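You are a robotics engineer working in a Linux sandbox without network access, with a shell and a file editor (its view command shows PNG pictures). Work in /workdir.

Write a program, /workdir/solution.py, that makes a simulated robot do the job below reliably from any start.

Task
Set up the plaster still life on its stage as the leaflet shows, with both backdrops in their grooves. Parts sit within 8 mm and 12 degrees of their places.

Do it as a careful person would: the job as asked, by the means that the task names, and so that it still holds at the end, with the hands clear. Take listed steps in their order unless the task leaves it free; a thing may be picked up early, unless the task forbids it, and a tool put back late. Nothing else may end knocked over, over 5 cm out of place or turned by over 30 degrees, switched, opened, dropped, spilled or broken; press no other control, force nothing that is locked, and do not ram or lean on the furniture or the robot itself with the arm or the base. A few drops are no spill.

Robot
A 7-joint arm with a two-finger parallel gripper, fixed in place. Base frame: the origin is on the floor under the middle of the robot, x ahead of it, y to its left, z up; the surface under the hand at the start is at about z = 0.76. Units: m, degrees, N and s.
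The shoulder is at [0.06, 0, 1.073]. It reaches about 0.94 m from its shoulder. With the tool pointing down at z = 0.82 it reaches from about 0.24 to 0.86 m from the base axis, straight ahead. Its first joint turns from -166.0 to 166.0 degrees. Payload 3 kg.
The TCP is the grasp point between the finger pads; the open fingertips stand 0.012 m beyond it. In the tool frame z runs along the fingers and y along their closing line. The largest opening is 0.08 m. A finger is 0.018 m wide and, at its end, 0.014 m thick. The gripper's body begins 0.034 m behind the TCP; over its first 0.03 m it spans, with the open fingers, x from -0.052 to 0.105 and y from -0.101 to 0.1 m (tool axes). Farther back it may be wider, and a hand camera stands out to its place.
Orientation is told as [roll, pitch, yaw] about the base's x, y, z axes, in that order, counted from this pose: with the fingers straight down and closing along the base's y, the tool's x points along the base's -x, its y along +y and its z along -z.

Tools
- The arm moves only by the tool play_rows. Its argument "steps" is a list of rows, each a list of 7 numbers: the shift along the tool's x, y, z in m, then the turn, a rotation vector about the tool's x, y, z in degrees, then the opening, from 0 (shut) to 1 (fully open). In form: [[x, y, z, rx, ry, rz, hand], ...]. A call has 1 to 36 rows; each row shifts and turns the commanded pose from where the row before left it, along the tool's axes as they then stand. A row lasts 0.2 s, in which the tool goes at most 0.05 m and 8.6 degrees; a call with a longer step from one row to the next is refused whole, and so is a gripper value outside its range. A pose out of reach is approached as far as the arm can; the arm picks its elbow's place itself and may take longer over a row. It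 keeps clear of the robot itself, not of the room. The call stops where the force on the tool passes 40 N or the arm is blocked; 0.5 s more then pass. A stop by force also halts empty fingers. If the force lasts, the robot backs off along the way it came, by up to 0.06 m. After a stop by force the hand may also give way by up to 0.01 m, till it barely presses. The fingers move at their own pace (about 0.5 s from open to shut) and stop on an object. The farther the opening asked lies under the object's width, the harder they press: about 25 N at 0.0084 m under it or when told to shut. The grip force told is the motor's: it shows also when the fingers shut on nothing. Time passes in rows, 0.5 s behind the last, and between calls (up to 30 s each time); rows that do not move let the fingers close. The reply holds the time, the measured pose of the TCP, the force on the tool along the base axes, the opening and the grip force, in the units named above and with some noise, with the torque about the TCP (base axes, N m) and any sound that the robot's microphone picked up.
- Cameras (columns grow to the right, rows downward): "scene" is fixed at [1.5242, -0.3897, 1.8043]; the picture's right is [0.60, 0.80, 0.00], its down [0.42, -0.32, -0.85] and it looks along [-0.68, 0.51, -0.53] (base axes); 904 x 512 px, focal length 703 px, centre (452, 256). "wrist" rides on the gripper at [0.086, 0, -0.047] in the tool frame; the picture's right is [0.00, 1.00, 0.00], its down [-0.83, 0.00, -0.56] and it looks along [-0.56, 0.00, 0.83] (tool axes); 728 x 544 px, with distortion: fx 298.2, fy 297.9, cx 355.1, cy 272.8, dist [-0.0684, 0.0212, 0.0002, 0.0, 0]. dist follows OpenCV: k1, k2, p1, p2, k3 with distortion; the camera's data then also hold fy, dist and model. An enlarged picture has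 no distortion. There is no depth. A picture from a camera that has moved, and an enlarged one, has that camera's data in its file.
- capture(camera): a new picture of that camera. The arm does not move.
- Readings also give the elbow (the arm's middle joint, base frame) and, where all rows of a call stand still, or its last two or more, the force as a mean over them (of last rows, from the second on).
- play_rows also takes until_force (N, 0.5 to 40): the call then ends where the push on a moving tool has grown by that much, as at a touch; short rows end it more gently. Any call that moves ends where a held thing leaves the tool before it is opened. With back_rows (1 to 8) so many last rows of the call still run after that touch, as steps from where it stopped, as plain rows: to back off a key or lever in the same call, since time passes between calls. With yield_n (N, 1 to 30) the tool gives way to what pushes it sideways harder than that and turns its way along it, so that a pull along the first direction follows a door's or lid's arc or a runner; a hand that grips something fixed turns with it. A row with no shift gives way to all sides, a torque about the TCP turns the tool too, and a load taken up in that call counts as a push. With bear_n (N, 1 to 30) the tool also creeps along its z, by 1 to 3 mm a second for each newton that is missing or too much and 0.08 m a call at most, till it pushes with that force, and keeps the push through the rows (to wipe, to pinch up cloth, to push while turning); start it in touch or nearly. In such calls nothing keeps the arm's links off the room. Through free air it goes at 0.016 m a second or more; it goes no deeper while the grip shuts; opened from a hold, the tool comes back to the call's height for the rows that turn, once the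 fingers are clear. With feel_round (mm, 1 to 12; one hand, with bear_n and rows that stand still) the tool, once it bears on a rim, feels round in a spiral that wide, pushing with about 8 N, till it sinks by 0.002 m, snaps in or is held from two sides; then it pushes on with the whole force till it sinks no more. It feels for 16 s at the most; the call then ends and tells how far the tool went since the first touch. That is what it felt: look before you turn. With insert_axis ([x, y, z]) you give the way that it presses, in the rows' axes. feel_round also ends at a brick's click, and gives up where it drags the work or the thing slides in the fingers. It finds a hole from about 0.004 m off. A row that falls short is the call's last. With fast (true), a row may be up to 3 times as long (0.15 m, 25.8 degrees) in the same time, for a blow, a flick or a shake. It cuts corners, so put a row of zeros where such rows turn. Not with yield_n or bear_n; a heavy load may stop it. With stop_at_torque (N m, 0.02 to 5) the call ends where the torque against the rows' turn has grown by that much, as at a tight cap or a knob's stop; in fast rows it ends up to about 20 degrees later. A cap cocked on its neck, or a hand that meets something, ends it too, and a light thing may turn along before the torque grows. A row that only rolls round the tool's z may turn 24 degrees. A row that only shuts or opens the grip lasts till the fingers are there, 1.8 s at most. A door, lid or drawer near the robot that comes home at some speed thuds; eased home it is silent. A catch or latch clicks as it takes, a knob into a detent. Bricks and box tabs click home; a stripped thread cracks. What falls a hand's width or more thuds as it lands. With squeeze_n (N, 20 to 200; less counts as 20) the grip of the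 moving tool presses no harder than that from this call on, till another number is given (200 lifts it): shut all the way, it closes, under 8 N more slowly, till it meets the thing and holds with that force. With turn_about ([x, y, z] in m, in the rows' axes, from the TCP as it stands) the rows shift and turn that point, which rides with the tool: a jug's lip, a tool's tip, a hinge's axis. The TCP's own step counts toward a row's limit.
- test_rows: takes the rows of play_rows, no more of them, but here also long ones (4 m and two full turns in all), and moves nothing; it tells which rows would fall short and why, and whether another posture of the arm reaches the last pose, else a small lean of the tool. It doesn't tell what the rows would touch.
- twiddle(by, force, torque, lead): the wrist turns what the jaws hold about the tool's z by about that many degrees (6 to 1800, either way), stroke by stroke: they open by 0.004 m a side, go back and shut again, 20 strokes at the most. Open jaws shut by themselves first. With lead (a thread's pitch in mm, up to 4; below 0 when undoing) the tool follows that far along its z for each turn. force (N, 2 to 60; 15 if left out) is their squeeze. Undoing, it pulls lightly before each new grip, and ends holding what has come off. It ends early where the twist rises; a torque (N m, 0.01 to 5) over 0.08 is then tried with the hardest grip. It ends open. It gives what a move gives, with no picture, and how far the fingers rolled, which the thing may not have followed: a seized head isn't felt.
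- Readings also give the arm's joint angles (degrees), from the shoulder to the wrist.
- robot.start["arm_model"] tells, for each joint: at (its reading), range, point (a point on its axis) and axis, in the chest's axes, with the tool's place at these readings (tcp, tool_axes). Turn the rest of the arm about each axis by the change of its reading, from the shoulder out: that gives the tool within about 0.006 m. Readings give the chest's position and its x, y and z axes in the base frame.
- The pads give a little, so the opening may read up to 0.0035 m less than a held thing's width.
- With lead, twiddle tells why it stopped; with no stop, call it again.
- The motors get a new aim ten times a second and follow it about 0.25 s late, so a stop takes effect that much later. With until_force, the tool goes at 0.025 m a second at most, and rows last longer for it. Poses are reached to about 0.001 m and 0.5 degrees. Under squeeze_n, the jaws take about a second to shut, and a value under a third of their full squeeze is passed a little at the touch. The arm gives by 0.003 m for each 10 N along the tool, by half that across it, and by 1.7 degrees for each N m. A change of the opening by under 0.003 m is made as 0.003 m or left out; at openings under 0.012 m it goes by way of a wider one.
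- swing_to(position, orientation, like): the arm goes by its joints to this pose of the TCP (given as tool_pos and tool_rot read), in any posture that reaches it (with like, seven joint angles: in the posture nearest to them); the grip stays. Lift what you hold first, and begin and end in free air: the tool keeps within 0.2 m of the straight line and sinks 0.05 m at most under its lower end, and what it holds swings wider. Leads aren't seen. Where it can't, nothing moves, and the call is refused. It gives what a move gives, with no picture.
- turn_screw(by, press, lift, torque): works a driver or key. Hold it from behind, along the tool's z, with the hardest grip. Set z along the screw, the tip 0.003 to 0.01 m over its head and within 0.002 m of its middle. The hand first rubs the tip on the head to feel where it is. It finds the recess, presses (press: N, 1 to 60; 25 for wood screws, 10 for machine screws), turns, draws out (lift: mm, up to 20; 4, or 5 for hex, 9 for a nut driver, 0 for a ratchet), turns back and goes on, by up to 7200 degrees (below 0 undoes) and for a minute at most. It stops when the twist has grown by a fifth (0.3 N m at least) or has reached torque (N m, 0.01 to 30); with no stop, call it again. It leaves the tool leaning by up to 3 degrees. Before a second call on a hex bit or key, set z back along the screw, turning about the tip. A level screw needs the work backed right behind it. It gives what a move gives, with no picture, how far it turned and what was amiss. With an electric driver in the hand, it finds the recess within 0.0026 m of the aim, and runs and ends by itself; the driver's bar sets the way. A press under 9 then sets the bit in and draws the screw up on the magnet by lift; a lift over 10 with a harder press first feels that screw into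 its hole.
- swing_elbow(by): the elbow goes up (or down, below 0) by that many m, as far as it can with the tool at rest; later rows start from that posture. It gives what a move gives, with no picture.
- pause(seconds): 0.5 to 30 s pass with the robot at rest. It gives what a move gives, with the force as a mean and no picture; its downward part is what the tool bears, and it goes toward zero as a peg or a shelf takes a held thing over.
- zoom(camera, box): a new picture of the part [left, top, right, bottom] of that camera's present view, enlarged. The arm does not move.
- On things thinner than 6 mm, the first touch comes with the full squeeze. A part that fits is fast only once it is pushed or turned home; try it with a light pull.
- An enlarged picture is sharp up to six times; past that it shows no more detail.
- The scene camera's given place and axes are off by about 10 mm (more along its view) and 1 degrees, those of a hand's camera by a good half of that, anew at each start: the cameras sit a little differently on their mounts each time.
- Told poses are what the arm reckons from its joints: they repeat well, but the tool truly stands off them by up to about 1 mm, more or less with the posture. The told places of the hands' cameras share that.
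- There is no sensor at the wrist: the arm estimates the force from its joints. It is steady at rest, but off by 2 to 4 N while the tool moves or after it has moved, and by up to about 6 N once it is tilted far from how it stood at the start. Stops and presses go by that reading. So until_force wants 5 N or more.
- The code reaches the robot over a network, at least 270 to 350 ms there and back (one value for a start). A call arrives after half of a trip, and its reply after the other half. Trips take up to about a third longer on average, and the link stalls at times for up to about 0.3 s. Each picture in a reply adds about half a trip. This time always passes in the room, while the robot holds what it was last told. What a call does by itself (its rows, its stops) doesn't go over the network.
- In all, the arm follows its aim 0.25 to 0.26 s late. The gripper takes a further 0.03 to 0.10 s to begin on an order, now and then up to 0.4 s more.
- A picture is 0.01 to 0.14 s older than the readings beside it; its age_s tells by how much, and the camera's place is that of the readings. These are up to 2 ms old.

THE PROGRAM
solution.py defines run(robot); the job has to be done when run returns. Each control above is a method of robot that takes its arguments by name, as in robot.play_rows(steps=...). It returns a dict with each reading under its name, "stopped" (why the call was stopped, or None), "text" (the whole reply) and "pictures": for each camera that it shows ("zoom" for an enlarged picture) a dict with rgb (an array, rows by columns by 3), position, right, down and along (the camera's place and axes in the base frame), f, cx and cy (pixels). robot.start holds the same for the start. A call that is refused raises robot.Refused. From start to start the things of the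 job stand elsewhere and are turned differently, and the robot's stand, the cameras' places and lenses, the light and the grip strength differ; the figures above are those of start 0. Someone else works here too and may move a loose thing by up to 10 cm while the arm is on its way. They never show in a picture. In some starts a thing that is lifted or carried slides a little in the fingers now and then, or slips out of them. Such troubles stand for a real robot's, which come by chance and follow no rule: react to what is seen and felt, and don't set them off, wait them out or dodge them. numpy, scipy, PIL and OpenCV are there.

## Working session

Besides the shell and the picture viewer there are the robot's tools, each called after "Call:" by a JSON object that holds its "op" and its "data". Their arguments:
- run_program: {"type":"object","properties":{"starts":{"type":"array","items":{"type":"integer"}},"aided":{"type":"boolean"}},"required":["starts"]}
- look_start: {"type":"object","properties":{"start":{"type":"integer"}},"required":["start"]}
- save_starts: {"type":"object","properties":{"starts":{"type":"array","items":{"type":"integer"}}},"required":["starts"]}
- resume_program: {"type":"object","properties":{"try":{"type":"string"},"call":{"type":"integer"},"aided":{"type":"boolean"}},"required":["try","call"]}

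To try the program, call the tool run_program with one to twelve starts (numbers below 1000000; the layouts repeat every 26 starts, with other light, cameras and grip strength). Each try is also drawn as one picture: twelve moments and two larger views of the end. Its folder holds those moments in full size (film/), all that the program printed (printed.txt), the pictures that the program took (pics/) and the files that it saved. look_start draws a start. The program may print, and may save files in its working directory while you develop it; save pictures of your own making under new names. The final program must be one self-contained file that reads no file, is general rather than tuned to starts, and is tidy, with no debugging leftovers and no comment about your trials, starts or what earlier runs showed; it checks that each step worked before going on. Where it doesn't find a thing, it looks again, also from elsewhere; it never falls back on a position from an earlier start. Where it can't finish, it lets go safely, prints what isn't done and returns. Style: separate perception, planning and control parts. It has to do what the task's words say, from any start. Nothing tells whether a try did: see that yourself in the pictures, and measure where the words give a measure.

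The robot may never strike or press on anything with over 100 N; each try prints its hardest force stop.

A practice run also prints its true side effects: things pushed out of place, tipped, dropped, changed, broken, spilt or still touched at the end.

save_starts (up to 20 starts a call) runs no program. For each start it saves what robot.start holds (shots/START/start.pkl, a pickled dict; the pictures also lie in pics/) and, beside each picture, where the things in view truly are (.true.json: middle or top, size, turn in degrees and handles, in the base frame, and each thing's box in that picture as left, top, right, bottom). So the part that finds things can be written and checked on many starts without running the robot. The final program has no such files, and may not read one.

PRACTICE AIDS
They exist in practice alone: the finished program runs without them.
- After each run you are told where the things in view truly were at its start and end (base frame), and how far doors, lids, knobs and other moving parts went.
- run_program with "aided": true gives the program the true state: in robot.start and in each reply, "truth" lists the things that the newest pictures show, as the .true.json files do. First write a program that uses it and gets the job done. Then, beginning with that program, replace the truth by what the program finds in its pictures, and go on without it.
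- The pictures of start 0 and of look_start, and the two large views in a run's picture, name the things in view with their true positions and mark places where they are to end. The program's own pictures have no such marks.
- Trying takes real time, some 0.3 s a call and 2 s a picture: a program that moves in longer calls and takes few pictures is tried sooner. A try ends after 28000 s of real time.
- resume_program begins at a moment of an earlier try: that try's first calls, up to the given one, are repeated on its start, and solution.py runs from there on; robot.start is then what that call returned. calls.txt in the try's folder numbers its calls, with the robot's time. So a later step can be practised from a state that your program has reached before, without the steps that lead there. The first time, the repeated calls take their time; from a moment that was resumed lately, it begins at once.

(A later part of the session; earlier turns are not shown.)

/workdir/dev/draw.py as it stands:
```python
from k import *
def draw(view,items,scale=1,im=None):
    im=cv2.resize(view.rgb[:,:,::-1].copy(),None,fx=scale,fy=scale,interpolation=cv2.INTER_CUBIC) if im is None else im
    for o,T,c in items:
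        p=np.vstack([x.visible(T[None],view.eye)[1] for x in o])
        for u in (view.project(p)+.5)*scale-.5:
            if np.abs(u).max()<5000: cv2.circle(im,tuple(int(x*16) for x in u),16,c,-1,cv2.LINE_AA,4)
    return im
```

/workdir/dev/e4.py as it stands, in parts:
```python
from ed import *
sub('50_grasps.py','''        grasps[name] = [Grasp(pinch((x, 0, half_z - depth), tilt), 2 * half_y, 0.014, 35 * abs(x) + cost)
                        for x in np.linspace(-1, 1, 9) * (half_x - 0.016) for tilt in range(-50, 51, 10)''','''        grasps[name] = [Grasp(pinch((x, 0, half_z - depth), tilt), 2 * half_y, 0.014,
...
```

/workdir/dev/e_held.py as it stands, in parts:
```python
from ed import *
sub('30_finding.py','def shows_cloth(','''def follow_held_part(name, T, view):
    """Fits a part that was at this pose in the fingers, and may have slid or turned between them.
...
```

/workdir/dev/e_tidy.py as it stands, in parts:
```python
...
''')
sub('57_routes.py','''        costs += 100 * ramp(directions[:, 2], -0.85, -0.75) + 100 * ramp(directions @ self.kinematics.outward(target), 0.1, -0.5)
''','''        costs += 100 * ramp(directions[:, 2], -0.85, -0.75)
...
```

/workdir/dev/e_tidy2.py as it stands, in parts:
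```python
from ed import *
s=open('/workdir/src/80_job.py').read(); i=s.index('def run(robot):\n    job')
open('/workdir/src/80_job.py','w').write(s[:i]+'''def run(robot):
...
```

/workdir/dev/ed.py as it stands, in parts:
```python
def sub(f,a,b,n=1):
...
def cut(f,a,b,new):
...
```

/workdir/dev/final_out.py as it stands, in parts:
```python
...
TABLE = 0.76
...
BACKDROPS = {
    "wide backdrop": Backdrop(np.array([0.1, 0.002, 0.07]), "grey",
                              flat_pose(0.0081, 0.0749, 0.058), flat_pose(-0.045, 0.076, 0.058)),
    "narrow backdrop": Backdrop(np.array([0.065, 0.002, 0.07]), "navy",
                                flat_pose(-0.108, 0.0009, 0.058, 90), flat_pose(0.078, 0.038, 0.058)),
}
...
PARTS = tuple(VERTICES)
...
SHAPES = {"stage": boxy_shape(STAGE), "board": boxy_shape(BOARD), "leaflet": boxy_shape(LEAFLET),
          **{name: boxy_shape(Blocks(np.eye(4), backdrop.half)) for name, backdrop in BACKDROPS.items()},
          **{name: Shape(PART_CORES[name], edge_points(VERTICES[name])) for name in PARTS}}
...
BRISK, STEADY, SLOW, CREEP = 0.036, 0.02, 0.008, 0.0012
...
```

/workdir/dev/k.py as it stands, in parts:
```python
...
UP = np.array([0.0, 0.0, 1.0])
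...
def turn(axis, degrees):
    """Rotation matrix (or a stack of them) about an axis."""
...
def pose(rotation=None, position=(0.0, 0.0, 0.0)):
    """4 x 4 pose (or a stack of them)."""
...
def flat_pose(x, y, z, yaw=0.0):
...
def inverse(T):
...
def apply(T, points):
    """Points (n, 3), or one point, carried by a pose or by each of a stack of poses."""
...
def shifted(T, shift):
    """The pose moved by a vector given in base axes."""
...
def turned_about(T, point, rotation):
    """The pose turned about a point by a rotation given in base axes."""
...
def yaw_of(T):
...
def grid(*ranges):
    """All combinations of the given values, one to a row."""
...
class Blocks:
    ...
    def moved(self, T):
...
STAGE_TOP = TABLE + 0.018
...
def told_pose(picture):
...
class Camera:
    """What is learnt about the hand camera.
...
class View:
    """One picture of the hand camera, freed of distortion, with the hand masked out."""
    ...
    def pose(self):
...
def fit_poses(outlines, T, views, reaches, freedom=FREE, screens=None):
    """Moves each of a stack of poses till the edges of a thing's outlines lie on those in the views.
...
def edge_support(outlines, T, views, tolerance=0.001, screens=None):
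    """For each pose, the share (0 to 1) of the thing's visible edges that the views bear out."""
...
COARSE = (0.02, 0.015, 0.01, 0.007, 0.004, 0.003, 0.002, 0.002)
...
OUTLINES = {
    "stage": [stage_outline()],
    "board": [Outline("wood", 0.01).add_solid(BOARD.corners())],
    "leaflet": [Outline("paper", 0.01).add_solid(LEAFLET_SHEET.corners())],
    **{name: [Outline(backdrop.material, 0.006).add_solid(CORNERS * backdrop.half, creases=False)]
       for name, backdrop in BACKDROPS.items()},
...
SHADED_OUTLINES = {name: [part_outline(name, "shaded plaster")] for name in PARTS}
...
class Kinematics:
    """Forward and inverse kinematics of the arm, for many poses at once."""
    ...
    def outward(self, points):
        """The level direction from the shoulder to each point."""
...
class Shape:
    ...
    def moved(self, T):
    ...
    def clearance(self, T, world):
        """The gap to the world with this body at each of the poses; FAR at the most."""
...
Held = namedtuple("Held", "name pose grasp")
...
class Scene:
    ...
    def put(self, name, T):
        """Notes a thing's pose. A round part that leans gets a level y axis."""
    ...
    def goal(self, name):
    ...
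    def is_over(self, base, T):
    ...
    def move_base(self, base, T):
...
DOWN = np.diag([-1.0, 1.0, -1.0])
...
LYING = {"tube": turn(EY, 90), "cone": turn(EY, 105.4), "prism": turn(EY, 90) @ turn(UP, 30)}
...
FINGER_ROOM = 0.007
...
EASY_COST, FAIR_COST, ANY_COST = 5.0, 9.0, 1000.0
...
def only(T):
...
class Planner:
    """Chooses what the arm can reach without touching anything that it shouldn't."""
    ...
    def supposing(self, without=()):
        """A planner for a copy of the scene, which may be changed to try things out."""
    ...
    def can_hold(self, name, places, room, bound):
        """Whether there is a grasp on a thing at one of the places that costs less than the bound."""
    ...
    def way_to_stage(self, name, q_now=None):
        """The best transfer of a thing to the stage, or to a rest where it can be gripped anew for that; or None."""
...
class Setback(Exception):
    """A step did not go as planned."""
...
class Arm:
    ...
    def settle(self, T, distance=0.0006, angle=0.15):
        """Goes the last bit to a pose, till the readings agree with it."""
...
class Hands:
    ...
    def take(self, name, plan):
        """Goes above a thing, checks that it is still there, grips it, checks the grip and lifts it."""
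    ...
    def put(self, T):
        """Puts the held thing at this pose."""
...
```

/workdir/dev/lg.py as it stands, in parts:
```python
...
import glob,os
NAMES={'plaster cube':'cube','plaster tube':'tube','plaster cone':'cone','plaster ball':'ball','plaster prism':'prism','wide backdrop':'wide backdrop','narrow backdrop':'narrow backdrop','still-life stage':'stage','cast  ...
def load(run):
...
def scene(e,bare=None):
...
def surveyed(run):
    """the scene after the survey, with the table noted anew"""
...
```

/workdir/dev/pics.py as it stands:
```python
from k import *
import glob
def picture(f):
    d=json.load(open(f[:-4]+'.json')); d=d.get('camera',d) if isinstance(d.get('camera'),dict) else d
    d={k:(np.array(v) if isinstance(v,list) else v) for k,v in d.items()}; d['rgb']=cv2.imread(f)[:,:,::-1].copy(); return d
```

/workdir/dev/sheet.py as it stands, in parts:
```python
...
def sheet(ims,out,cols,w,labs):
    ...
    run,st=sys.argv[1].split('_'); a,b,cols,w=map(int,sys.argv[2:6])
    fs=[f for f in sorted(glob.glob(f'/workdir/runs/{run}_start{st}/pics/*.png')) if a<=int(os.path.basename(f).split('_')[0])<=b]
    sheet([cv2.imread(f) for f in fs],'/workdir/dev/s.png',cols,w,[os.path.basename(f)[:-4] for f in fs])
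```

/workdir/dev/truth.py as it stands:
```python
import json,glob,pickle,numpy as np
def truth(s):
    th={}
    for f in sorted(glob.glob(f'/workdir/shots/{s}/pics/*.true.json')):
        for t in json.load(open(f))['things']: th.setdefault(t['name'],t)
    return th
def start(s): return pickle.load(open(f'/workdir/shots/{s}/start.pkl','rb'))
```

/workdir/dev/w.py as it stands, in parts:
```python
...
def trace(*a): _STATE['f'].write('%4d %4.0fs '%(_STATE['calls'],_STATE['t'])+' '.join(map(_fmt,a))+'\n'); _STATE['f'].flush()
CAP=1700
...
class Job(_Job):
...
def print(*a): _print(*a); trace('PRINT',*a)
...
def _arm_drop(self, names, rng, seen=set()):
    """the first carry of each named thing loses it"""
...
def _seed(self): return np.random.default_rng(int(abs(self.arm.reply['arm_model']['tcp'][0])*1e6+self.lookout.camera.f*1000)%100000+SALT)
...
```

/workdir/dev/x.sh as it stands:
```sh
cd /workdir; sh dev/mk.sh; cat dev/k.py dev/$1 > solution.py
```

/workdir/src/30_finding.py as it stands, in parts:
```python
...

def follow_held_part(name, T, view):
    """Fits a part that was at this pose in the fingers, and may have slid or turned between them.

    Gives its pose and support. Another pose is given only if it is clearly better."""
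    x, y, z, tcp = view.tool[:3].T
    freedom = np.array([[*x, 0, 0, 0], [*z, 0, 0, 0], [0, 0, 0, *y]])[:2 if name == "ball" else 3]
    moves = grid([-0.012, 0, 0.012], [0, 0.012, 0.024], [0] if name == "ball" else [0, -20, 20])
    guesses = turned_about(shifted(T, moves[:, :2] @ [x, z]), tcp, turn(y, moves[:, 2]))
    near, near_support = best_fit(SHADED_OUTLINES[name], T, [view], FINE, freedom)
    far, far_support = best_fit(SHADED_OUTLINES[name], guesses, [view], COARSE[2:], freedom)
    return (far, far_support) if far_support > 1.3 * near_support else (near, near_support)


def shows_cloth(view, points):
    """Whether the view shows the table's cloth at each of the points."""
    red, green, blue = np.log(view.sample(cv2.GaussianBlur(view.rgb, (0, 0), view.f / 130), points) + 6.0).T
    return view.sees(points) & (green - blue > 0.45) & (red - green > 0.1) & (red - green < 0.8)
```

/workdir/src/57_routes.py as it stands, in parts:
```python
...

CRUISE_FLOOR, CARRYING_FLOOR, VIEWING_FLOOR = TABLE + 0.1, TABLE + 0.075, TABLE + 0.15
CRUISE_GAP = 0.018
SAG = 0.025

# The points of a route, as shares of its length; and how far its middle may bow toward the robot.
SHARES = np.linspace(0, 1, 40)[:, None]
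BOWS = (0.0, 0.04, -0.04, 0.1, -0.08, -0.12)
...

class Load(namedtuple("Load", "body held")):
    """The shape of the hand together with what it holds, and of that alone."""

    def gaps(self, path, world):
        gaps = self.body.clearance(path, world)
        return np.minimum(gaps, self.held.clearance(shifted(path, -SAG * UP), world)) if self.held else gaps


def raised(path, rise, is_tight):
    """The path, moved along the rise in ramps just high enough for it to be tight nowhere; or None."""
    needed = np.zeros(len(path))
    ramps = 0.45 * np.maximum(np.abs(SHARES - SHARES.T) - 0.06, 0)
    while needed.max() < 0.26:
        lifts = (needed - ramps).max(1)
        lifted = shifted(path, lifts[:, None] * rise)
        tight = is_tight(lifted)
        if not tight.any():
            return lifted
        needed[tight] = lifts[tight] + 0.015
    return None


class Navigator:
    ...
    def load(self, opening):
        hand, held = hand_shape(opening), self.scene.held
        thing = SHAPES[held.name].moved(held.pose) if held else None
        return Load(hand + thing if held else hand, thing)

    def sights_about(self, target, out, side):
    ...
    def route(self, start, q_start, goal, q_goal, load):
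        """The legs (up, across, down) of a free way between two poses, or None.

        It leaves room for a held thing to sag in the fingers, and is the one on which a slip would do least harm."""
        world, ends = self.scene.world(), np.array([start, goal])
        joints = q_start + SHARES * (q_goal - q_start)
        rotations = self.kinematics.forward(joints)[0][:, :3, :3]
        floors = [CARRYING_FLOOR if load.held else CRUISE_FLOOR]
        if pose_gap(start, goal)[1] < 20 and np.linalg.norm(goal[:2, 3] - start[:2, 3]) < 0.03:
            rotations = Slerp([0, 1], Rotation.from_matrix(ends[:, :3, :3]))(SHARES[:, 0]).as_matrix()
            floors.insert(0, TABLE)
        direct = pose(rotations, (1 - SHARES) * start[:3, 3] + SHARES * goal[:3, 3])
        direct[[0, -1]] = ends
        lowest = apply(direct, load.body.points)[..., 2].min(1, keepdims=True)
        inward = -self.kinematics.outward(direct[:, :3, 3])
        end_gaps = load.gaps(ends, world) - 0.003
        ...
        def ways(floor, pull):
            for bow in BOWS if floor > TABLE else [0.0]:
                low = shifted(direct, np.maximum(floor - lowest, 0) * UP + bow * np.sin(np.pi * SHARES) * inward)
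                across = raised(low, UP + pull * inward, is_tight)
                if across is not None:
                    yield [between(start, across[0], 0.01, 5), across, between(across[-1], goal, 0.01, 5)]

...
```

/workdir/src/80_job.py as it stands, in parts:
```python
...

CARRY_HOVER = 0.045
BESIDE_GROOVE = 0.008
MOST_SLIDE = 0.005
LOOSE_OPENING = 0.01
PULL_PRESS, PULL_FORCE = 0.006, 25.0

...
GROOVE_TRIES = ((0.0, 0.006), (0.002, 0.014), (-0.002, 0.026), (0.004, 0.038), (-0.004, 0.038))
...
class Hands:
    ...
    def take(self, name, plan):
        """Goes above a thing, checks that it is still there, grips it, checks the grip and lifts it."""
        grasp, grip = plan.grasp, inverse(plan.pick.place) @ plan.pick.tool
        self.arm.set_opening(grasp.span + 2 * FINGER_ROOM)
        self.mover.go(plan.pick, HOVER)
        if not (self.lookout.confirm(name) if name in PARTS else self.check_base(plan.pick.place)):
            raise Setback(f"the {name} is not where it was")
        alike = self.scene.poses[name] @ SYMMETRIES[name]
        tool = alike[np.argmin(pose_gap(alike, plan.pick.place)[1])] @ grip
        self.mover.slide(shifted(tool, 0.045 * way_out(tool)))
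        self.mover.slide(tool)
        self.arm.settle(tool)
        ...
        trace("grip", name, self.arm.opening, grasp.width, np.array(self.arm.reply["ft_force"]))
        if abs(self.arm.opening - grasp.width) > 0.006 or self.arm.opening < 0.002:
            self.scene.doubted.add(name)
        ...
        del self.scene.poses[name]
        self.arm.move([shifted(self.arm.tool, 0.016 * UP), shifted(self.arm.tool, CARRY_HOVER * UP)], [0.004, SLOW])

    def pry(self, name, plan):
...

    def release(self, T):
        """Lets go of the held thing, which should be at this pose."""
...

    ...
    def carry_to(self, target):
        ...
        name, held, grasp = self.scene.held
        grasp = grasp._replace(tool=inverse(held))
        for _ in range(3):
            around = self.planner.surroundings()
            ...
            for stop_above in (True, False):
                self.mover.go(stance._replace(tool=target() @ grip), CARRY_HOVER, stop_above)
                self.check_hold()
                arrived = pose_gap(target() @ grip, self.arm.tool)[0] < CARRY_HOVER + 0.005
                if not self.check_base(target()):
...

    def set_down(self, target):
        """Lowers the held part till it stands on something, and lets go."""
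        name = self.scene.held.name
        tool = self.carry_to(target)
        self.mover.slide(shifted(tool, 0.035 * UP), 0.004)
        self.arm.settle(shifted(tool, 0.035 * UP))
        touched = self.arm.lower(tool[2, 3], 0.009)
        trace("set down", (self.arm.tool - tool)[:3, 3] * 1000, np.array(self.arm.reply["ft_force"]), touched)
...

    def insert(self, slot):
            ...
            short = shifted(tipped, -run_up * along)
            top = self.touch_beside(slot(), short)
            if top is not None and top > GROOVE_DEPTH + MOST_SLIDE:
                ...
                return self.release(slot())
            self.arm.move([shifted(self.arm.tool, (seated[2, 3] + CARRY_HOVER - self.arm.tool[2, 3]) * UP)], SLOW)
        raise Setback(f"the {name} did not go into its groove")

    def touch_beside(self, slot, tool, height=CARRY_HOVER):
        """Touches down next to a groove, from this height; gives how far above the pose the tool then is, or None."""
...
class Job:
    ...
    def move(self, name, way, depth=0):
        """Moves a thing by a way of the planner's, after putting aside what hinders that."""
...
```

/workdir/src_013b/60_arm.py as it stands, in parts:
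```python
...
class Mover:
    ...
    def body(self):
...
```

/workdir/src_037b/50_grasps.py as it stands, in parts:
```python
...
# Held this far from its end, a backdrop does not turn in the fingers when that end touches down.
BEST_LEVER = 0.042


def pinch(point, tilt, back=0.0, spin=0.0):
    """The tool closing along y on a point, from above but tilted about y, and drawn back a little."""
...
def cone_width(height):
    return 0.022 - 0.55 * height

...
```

View /workdir/dev/s.png

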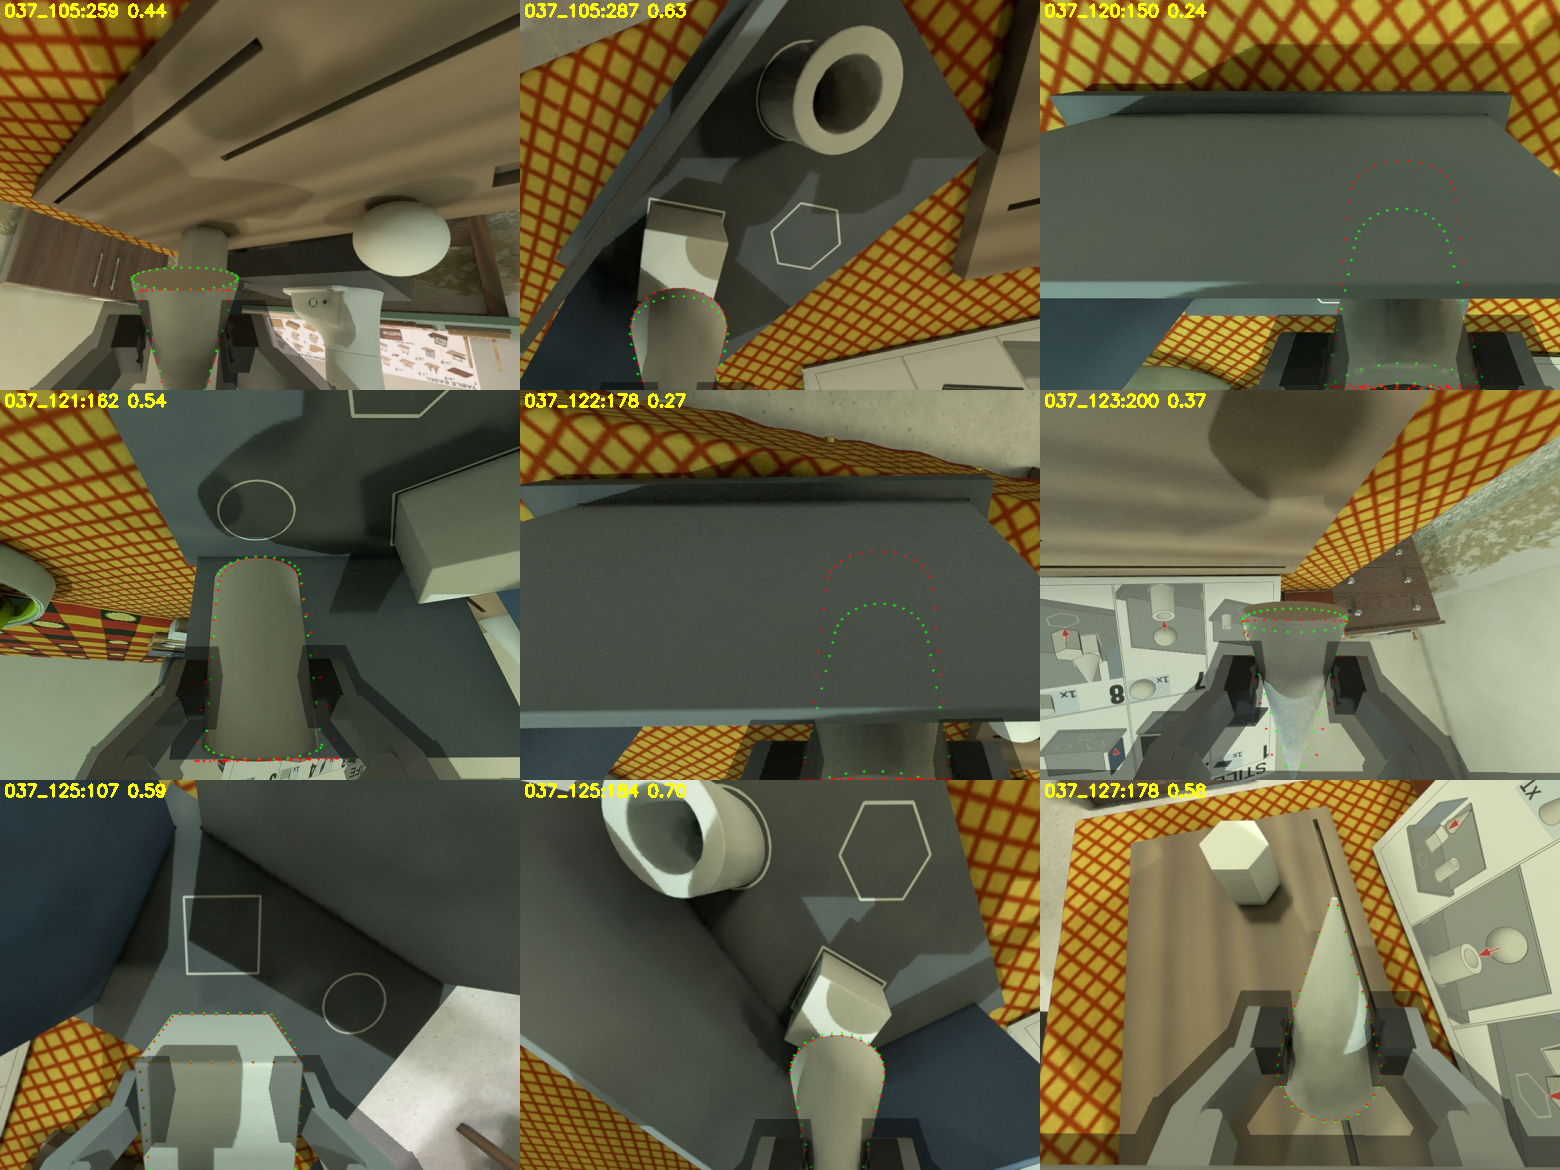

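```bash
cd /workdir/dev; cat > h3.py <<'EOF'
from lg import *
from draw import draw
from sheet import sheet
tool=pose(Rotation.from_euler('xyz',[0.1,-10,39.4],degrees=True).as_matrix()@DOWN,[0.4887,0.6376,0.9235])
ims=[]
for f in ('041_start215/pics/259_wrist.png','038_start215/pics/255_zoom.png','038_start215/pics/253_zoom.png'):
    p=picture('/workdir/runs/'+f)
    if '259' in f: cam=Camera(p,tool); cam.neutral=0.1; cam.level=70; tl=tool
    else: tl=shifted(told_pose(p),-cam.shift)@inverse(cam.mount)
    v=View(p,cam,tl,0.0205); T=tl@inverse(tool)@flat_pose(.49,.638,.909)
    x,y,z,tcp=tl[:3].T; mv=grid([-.02,-.01,0,.01],[0,.01,.02,.03],[-30,-15,0,15,30]); G=turned_about(shifted(T,mv[:,:2]@[x,z]),tcp,turn(y,mv[:,2]))
    F=fit_poses(SHADED_OUTLINES['cone'],G,[v],COARSE[3:]+(.0015,)*12); s=edge_support(SHADED_OUTLINES['cone'],F,[v],.0004)
    for k in np.argsort(-s)[:4]: print(f,s[k].round(2),((F[k]-T)[:3,3]*1000).round(1),F[k][:3,2].round(2),(apply(F[k],[0,0,-.04])-apply(T,[0,0,-.04])).round(4),apply(inverse(F[k]),tcp).round(4))
    ims.append(draw(v,[(OUTLINES['cone'],T,(0,255,0)),(OUTLINES['cone'],F[np.argmax(s)],(0,0,255))]))
sheet(ims,'s.png',3,600,'abc')
EOF
python h3.py
```

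```text
041_start215/pics/259_wrist.png 0.43 [ 5.2  3.9 -2.8] [-0.04 -0.02  1.  ] [ 0.0066  0.0048 -0.0028] [-0.0058 -0.0039  0.0176]
041_start215/pics/259_wrist.png 0.42 [ 4.8  3.6 -2.7] [-0.05 -0.03  1.  ] [ 0.0067  0.0049 -0.0027] [-0.0053 -0.0035  0.0176]
041_start215/pics/259_wrist.png 0.42 [ 5.8  4.4 -2.9] [-0.01 -0.    1.  ] [ 0.0063  0.0046 -0.0029] [-0.0069 -0.0047  0.0175]
041_start215/pics/259_wrist.png 0.42 [ 6.   4.6 -2.9] [-0.  0.  1.] [ 0.0062  0.0045 -0.0029] [-0.0073 -0.0051  0.0174]
038_start215/pics/255_zoom.png 0.39 [  6.4   6.  -19.7] [-0.31 -0.32  0.9 ] [ 0.0188  0.0186 -0.0156] [0.0036 0.0052 0.0351]
038_start215/pics/255_zoom.png 0.39 [  7.2   6.6 -19.9] [-0.3  -0.3   0.91] [ 0.0191  0.0188 -0.0161] [0.0024 0.0042 0.0358]
038_start215/pics/255_zoom.png 0.38 [  8.7   7.8 -20.1] [-0.27 -0.28  0.92] [ 0.0195  0.019  -0.0169] [-0.0001  0.0023  0.0368]
038_start215/pics/255_zoom.png 0.37 [  9.5   8.4 -20.2] [-0.25 -0.27  0.93] [ 0.0196  0.0192 -0.0173] [-0.0013  0.0013  0.0373]
038_start215/pics/253_zoom.png 0.53 [  3.6   4.9 -19.6] [-0.37 -0.33  0.87] [ 0.0184  0.0182 -0.0143] [0.0085 0.0067 0.0332]
038_start215/pics/253_zoom.png 0.52 [  9.9  10.1 -20.5] [-0.25 -0.23  0.94] [ 0.0199  0.0195 -0.0181] [-0.0017 -0.0017  0.0381]
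038_start215/pics/253_zoom.png 0.51 [  6.7   7.4 -21.9] [-0.34 -0.31  0.89] [ 0.0202  0.0199 -0.0175] [0.0052 0.0043 0.0375]
038_start215/pics/253_zoom.png 0.5 [ 12.5  11.9 -22.9] [-0.22 -0.23  0.95] [ 0.0214  0.021  -0.0208] [-0.0048 -0.0031  0.0413]
```

View /workdir/dev/s.png

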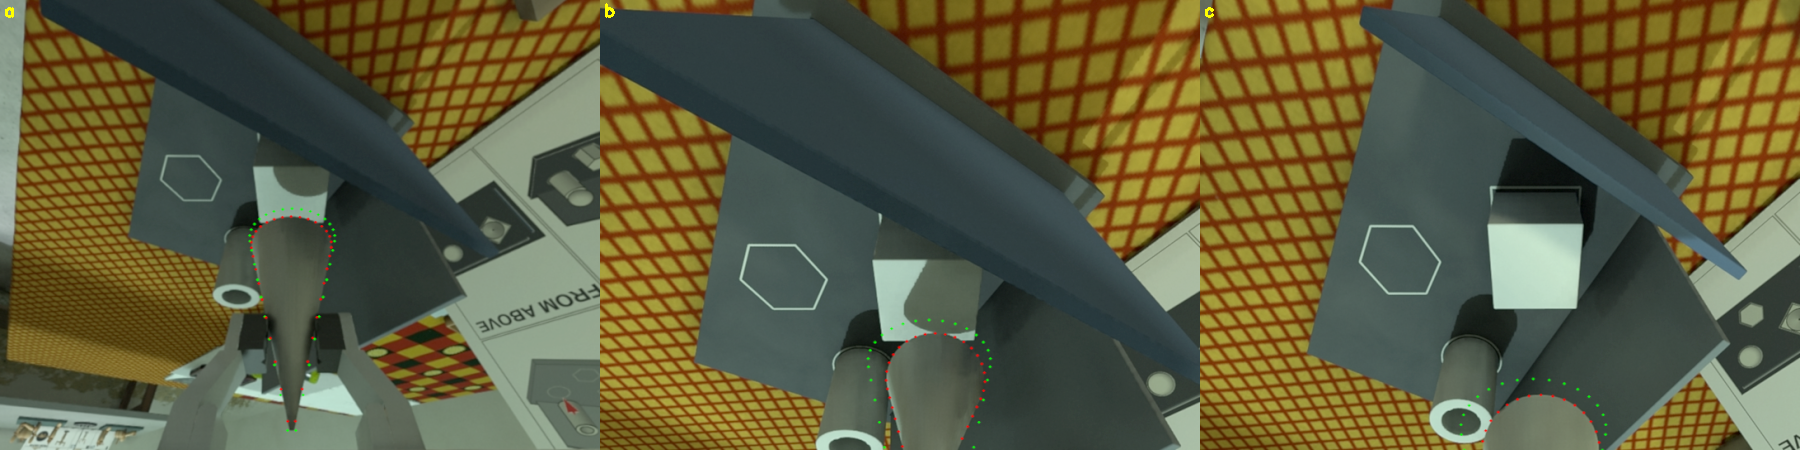

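```bash
cd /workdir/dev; cat d1.py; python d1.py 036 2>&1 | cut -c1-170 | head -60; grep -h -A1 "held thing left" ../runs/0{16,17,20,23,37}*/trace.txt | grep -c STOP
```

```text
from lg import *
from truth import start
import sys,re
rows=[]
for pre in sys.argv[1:]:
  for d in sorted(glob.glob(f'/workdir/runs/{pre}_*')):
    tr=open(d+'/trace.txt').read(); run=os.path.basename(d)
    ms=list(re.finditer(r'(\d+) +\d+s (DROP|STOP stopped in row \d+: the held|PRINT Setback: the \w+( backdrop)? slipped)',tr))
    if not ms or not os.path.exists(d+"/joints.txt"): continue
    L,_=pickle.load(open(d+'/log.pkl','rb')); J={int(l.split()[0]):json.loads(l[l.rindex('['):]) for l in open(d+'/joints.txt')}
    lf=[things(e)['leaflet'] for e in L if 'leaflet' in things(e)][0]; F=inverse(flat_pose(*lf['centre'][:2],TABLE,lf['yaw'])@pose(None,(0,-0.07-0.29,0)))
    last=-9
    for m in ms:
        call=int(m[1])
        if call-last<5: continue
        last=call
        n=re.findall(r's grip (\w+(?: backdrop)?)',tr[:m.start()])[-1]; p=apply(F,J[max(c for c in J if c<=call)])
        after=[things(e)[n] for e in L if call<e['call']<call+60 and n in things(e)]
        e=apply(F,after[0]['centre']) if after else None
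        floor=e is None or e[2]<-0.1
        rows.append((n,run.replace('start',''),call,m[2][:4],p,e,floor))
for n,run,call,k,p,e,floor in sorted(rows,key=lambda r:(r[0],r[4][2])):
    print(n[:6].ljust(6),run.ljust(7),str(call).ljust(4),k,'at',(p*1000).round().astype(int),'FLOOR' if floor else ('-> %s moved %d'%((e*1000).round().astype(int),np.linalg.norm((e-p)[:2])*1000)))
ball   036_84  253  DROP at [-30 120 155] -> [-30 119  38] moved 0
ball   036_93  257  DROP at [-64  79 164] -> [-54  79  38] moved 9
ball   036_78  328  DROP at [ 66  68 165] -> [66 68 38] moved 0
ball   036_89  251  DROP at [163 120 167] -> [165 119  40] moved 2
ball   036_80  259  DROP at [284  46 167] -> [294  45  40] moved 10
cone   036_89  198  DROP at [-179   74  141] -> [-179   74   56] moved 0
cone   036_84  200  DROP at [-234   91  151] -> [-233   91   56] moved 1
cone   036_80  206  STOP at [-66 142 173] -> [-100  140   56] moved 33
cone   036_81  260  DROP at [-235   19  192] -> [-236   21   56] moved 1
cone   036_88  240  DROP at [-69  79 252] FLOOR
cone   036_86  247  DROP at [149 130 256] -> [170 135  40] moved 21
cone   036_90  228  DROP at [-75  43 257] FLOOR
cube   036_89  102  STOP at [298 143 102] -> [293 140  42] moved 5
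cube   036_86  99   DROP at [-68  91 113] -> [-65  91  40] moved 2
cube   036_80  104  DROP at [143  78 139] -> [140  46  24] moved 31
cube   036_93  102  DROP at [-17  47 141] -> [-18   9  24] moved 37
cube   036_81  133  DROP at [-151   45  147] -> [-151   45   40] moved 0
cube   036_78  143  DROP at [219 104 159] -> [220 106  24] moved 2
cube   036_85  428  STOP at [ 90 111 177] -> [80 92 24] moved 21
cube   036_88  102  DROP at [137  59 226] -> [88 59 31] moved 49
cube   036_90  101  DROP at [102  95 227] -> [107  95  24] moved 4
cube   036_85  190  DROP at [ 35  86 227] -> [ 91 110  24] moved 60
prism  036_93  364  STOP at [ 57 158 136] -> [125 151  26] moved 68
prism  036_80  334  DROP at [-232   79  136] -> [-229   79   42] moved 3
prism  036_80  359  STOP at [-124   82  136] -> [-120  113   37] moved 31
prism  036_78  381  DROP at [ 82 112 139] -> [160 113  21] moved 78
prism  036_84  306  DROP at [-173   94  140] -> [-49 106  37] moved 124
prism  036_93  310  DROP at [-29 108 141] -> [-37 176  37] moved 68
prism  036_93  395  STOP at [128 152 146] -> [ 97 167  26] moved 34
prism  036_89  304  DROP at [ 53  99 198] -> [141 159  26] moved 107
prism  036_81  341  DROP at [-83  13 228] -> [-80  14  42] moved 3
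tube   036_87  149  STOP at [-318  181   69] FLOOR
tube   036_85  495  DROP at [ 43 250  98] FLOOR
tube   036_93  175  DROP at [ 86 122 125] -> [107 122  21] moved 21
tube   036_86  172  DROP at [-171  163  139] -> [-169  163   50] moved 2
tube   036_82  182  STOP at [-25  91 151] -> [-43  96  37] moved 19
tube   036_82  157  DROP at [ 24  33 154] -> [134   9  21] moved 112
tube   036_89  145  DROP at [105 162 161] -> [105 156  34] moved 6
tube   036_78  216  DROP at [-222  129  181] -> [-220  127   50] moved 2
tube   036_84  148  DROP at [-91 132 182] -> [-86 132  50] moved 5
tube   036_81  206  DROP at [-191  139  244] -> [-191  138   37] moved 0
tube   036_88  176  DROP at [-13 140 253] -> [-16 129  50] moved 11
tube   036_86  195  STOP at [  7 156 254] -> [-37 109  37] moved 64
tube   036_90  174  DROP at [ 88 156 254] -> [185  40  21] moved 151
16
```

```bash
cd /workdir/dev; cat truth.py | head -40; cat > h4.py <<'EOF'
from lg import *
from truth import start
st=pickle.load(open('/workdir/shots/7/start.pkl','rb')); kin=Kinematics(st)
s=surveyed('017_start7')
print({k:(v[:3,3].round(3),yaw_of(v).round()) for k,v in s.poses.items()})
s.put('stage',flat_pose(.539,.624,STAGE_TOP,9))
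for n in ('wide backdrop','narrow backdrop','cube','tube'): s.put(n,s.goal(n))
for yaw in (10,20):
    s.put('cone',pose(turn(UP,yaw)@LYING['cone'],[.564,.686,.789]))
    p=Planner(kin,s)
    for wo in ([],['tube'],['tube','cube'],['tube','cube','wide backdrop'],['tube','cube','wide backdrop','narrow backdrop']):
        q=p.supposing(without=wo); print(yaw,wo,q.can_hold('cone',only(s.poses['cone']),FINGER_ROOM,ANY_COST),bool(q.way_to_stage('cone')))
    for nearer in (.02,.04,.06,.08):
        q=p.supposing(); q.scene.move_base('stage',shifted(s.poses['stage'],-nearer*kin.outward(s.poses['stage'][:3,3])))
        print(nearer,[q.supposing(without=wo).can_hold('cone',only(q.scene.poses['cone']),FINGER_ROOM,ANY_COST) for wo in ([],['tube'],['tube','cube'],['tube','cube','wide backdrop'])])
EOF
python h4.py
```

```text
import json,glob,pickle,numpy as np
def truth(s):
    th={}
    for f in sorted(glob.glob(f'/workdir/shots/{s}/pics/*.true.json')):
        for t in json.load(open(f))['things']: th.setdefault(t['name'],t)
    return th
def start(s): return pickle.load(open(f'/workdir/shots/{s}/start.pkl','rb'))
{'stage': (array([0.54 , 0.624, 0.778]), np.float64(9.0)), 'leaflet': (array([0.265, 0.752, 0.76 ]), np.float64(-2.0)), 'board': (array([0.164, 0.61 , 0.776]), np.float64(-4.0)), 'wide backdrop': (array([0.124, 0.689, 0.834]), np.float64(-4.0)), 'narrow backdrop': (array([0.244, 0.642, 0.834]), np.float64(-4.0)), 'ball': (array([0.274, 0.54 , 0.798]), np.float64(0.0)), 'prism': (array([0.194, 0.528, 0.802]), np.float64(-120.0)), 'cube': (array([0.059, 0.632, 0.8  ]), np.float64(-67.0)), 'cone': (array([0.009, 0.494, 0.806]), np.float64(85.0)), 'tube': (array([0.312, 0.724, 0.797]), np.float64(-96.0))}
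10 [] False False
10 ['tube'] False False
10 ['tube', 'cube'] False False
10 ['tube', 'cube', 'wide backdrop'] False False
10 ['tube', 'cube', 'wide backdrop', 'narrow backdrop'] False False
0.02 [False, False, False, False]
0.04 [False, False, False, True]
0.06 [False, False, False, True]
0.08 [False, False, False, True]
20 [] False False
20 ['tube'] False False
20 ['tube', 'cube'] False False
20 ['tube', 'cube', 'wide backdrop'] False False
20 ['tube', 'cube', 'wide backdrop', 'narrow backdrop'] False False
0.02 [False, False, False, False]
0.04 [False, False, False, True]
0.06 [False, False, False, True]
0.08 [False, False, False, True]
```

```bash
cd /workdir/dev; cat > e_low.py <<'EOF'
from ed import *
cut('30_finding.py','def follow_held_part','def shows_cloth(','')
sub('57_routes.py','CRUISE_FLOOR, CARRYING_FLOOR, VIEWING_FLOOR = TABLE + 0.1, TABLE + 0.075, TABLE + 0.15\nCRUISE_GAP = 0.018\nSAG = 0.025\n',
'''CRUISE_FLOOR, VIEWING_FLOOR = TABLE + 0.1, TABLE + 0.15
CRUISE_GAP = 0.018

# A thing is lifted by the hover, carried no lower than the floor, and may sag in the fingers.
Carriage = namedtuple("Carriage", "hover floor sag")
CARRIAGE = {**dict.fromkeys(PARTS, Carriage(0.034, TABLE + 0.05, 0.013)),
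            **dict.fromkeys(BACKDROPS, Carriage(0.045, TABLE + 0.075, 0.025))}
''')
cut('57_routes.py','class Load(','def raised','''class Load(namedtuple("Load", "body held carriage")):
    """The shape of the hand together with what it holds, the shape of that alone, and how it is carried."""

    def gaps(self, path, world):
        gaps = self.body.clearance(path, world)
        if self.held:
            gaps = np.minimum(gaps, self.held.clearance(shifted(path, -self.carriage.sag * UP), world))
        return gaps


''')
sub('57_routes.py','''        thing = SHAPES[held.name].moved(held.pose) if held else None
        return Load(hand + thing if held else hand, thing)
''','''        if held is None:
            return Load(hand, None, None)
        thing = SHAPES[held.name].moved(held.pose)
        return Load(hand + thing, thing, CARRIAGE[held.name])
''')
sub('57_routes.py','floors = [CARRYING_FLOOR if load.held else CRUISE_FLOOR]','floors = [load.carriage.floor if load.held else CRUISE_FLOOR]')
sub('57_routes.py','''            for bow in BOWS if floor > TABLE else [0.0]:
                low = shifted(direct, np.maximum(floor - lowest, 0) * UP + bow * np.sin(np.pi * SHARES) * inward)
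''','''            rise = floor - lowest if load.held and floor > TABLE else np.maximum(floor - lowest, 0)
            for bow in BOWS if floor > TABLE else [0.0]:
                low = shifted(direct, rise * UP + bow * np.sin(np.pi * SHARES) * inward)
''')
sub('80_job.py','CARRY_HOVER = 0.045\n','')
sub('80_job.py','MOST_SLIDE = 0.005\n','MOST_SLIDE = 0.005\nWIDTH_TOLERANCE = 0.006\n')
sub('80_job.py','abs(self.arm.opening - grasp.width) > 0.006 or','abs(self.arm.opening - grasp.width) > WIDTH_TOLERANCE or')
sub('80_job.py','''        self.arm.move([shifted(self.arm.tool, 0.016 * UP), shifted(self.arm.tool, CARRY_HOVER * UP)], [0.004, SLOW])
''','''        self.arm.move([shifted(self.arm.tool, height * UP) for height in (0.016, CARRIAGE[name].hover)], [0.004, SLOW])
''')
sub('80_job.py','''        grasp = grasp._replace(tool=inverse(held))
        for _ in range(3):''','''        grasp, hover = grasp._replace(tool=inverse(held)), CARRIAGE[name].hover
        for _ in range(3):''')
sub('80_job.py','target() @ grip), CARRY_HOVER, stop_above)','target() @ grip), hover, stop_above)')
sub('80_job.py','[0] < CARRY_HOVER + 0.005','[0] < hover + 0.005')
sub('80_job.py','''        self.mover.slide(shifted(tool, 0.035 * UP), 0.004)
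        self.arm.settle(shifted(tool, 0.035 * UP))
''','''        above = shifted(tool, 0.03 * UP)
        if name == "cone" and self.scene.is_over("stage", target()):
            self.check_cone()
        self.mover.slide(above, 0.004)
        self.arm.settle(above)
''')
sub('80_job.py','''    def release(self, T):''','''    def check_cone(self):
        """A cone that has slid toward its tip hangs low and may have swung; it would not stay on the cube."""
        held = self.scene.held
        if self.arm.opening < held.grasp.width - WIDTH_TOLERANCE:
            slide = (held.grasp.width - self.arm.opening) / CONE_TAPER
            self.scene.held = held._replace(pose=held.pose @ pose(None, -slide * UP))
            raise Setback("the cone has slid in the fingers")

    def release(self, T):''')
sub('50_grasps.py','    return 0.022 - 0.55 * height','    return 0.022 - CONE_TAPER * height')
sub('50_grasps.py','BEST_LEVER = 0.042\n','BEST_LEVER = 0.042\n\nCONE_TAPER = 0.55\n')
sub('80_job.py','''        name = self.scene.held.name
        for aside, run_up in GROOVE_TRIES:''','''        name = self.scene.held.name
        hover = CARRIAGE[name].hover
        for aside, run_up in GROOVE_TRIES:''')
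sub('80_job.py','self.touch_beside(slot(), short)','self.touch_beside(slot(), short, hover)',0)
sub('80_job.py','(seated[2, 3] + CARRY_HOVER - self','(seated[2, 3] + hover - self')
sub('80_job.py','def touch_beside(self, slot, tool, height=CARRY_HOVER):','def touch_beside(self, slot, tool, height):')
EOF
python e_low.py; python final.py; grep -n "CARRY_HOVER\|CARRYING_FLOOR\|SAG" ../src/*; grep -h "grip cone" ../runs/0{17,20,23,37}*/trace.txt | awk '{print $5,$6}' | sort | uniq -c | sort -k3 -n | awk '{printf "%s/%s(%s) ",$2,$3,$1}'
```

```text
UNUSED local search_level score
UNUSED local search_level score
2749 lines
0.0196/0.0214(1) 0.0199/0.0214(1) 0.0203/0.0214(1) 0.0208/0.0214(1) 0.021/0.0214(1) 0.0211/0.0214(1) 0.0214/0.0214(1) 0.0218/0.0214(1) 0.0198/0.0214(2) 0.0206/0.0214(2) 0.0215/0.0214(2) 0.0216/0.0214(2) 0.0207/0.0214(3) 0.0204/0.0214(4) 0.0213/0.0214(4) 0.0205/0.0214(8) 0.0209/0.0214(8) 0.0339/0.0369(1) 0.0345/0.0369(1) 0.0353/0.0369(1) 0.0354/0.0369(1) 0.0343/0.0369(2) 0.0351/0.0369(2) 
```

```bash
cd /workdir/dev; cat > w7.py <<'EOF'
SALT=3; CAP=1700
_jrun=Job.run
def _drill(self):
    rng=_seed(self); names=['tube','prism']+[str(n) for n in rng.permutation(['cube','cone','ball'])[:2]]
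    _arm_drop(self,names,rng); take=self.hands.take; done=[]
    def fake(name,plan):
        take(name,plan); h=self.scene.held
        if name=='cone' and name not in names and not done and self.scene.is_over('stage',plan.target):
            done.append(1); trace('FAKE SLIDE'); self.scene.held=Held(name,h.pose@pose(None,0.013*UP),h.grasp._replace(width=h.grasp.width+0.007))
    self.hands.take=fake
    _jrun(self)
Job.run=_drill
EOF
cat wrap.py wrap_drop.py w7.py > w.py; sh x.sh w.py
```

```text
(no output)
```

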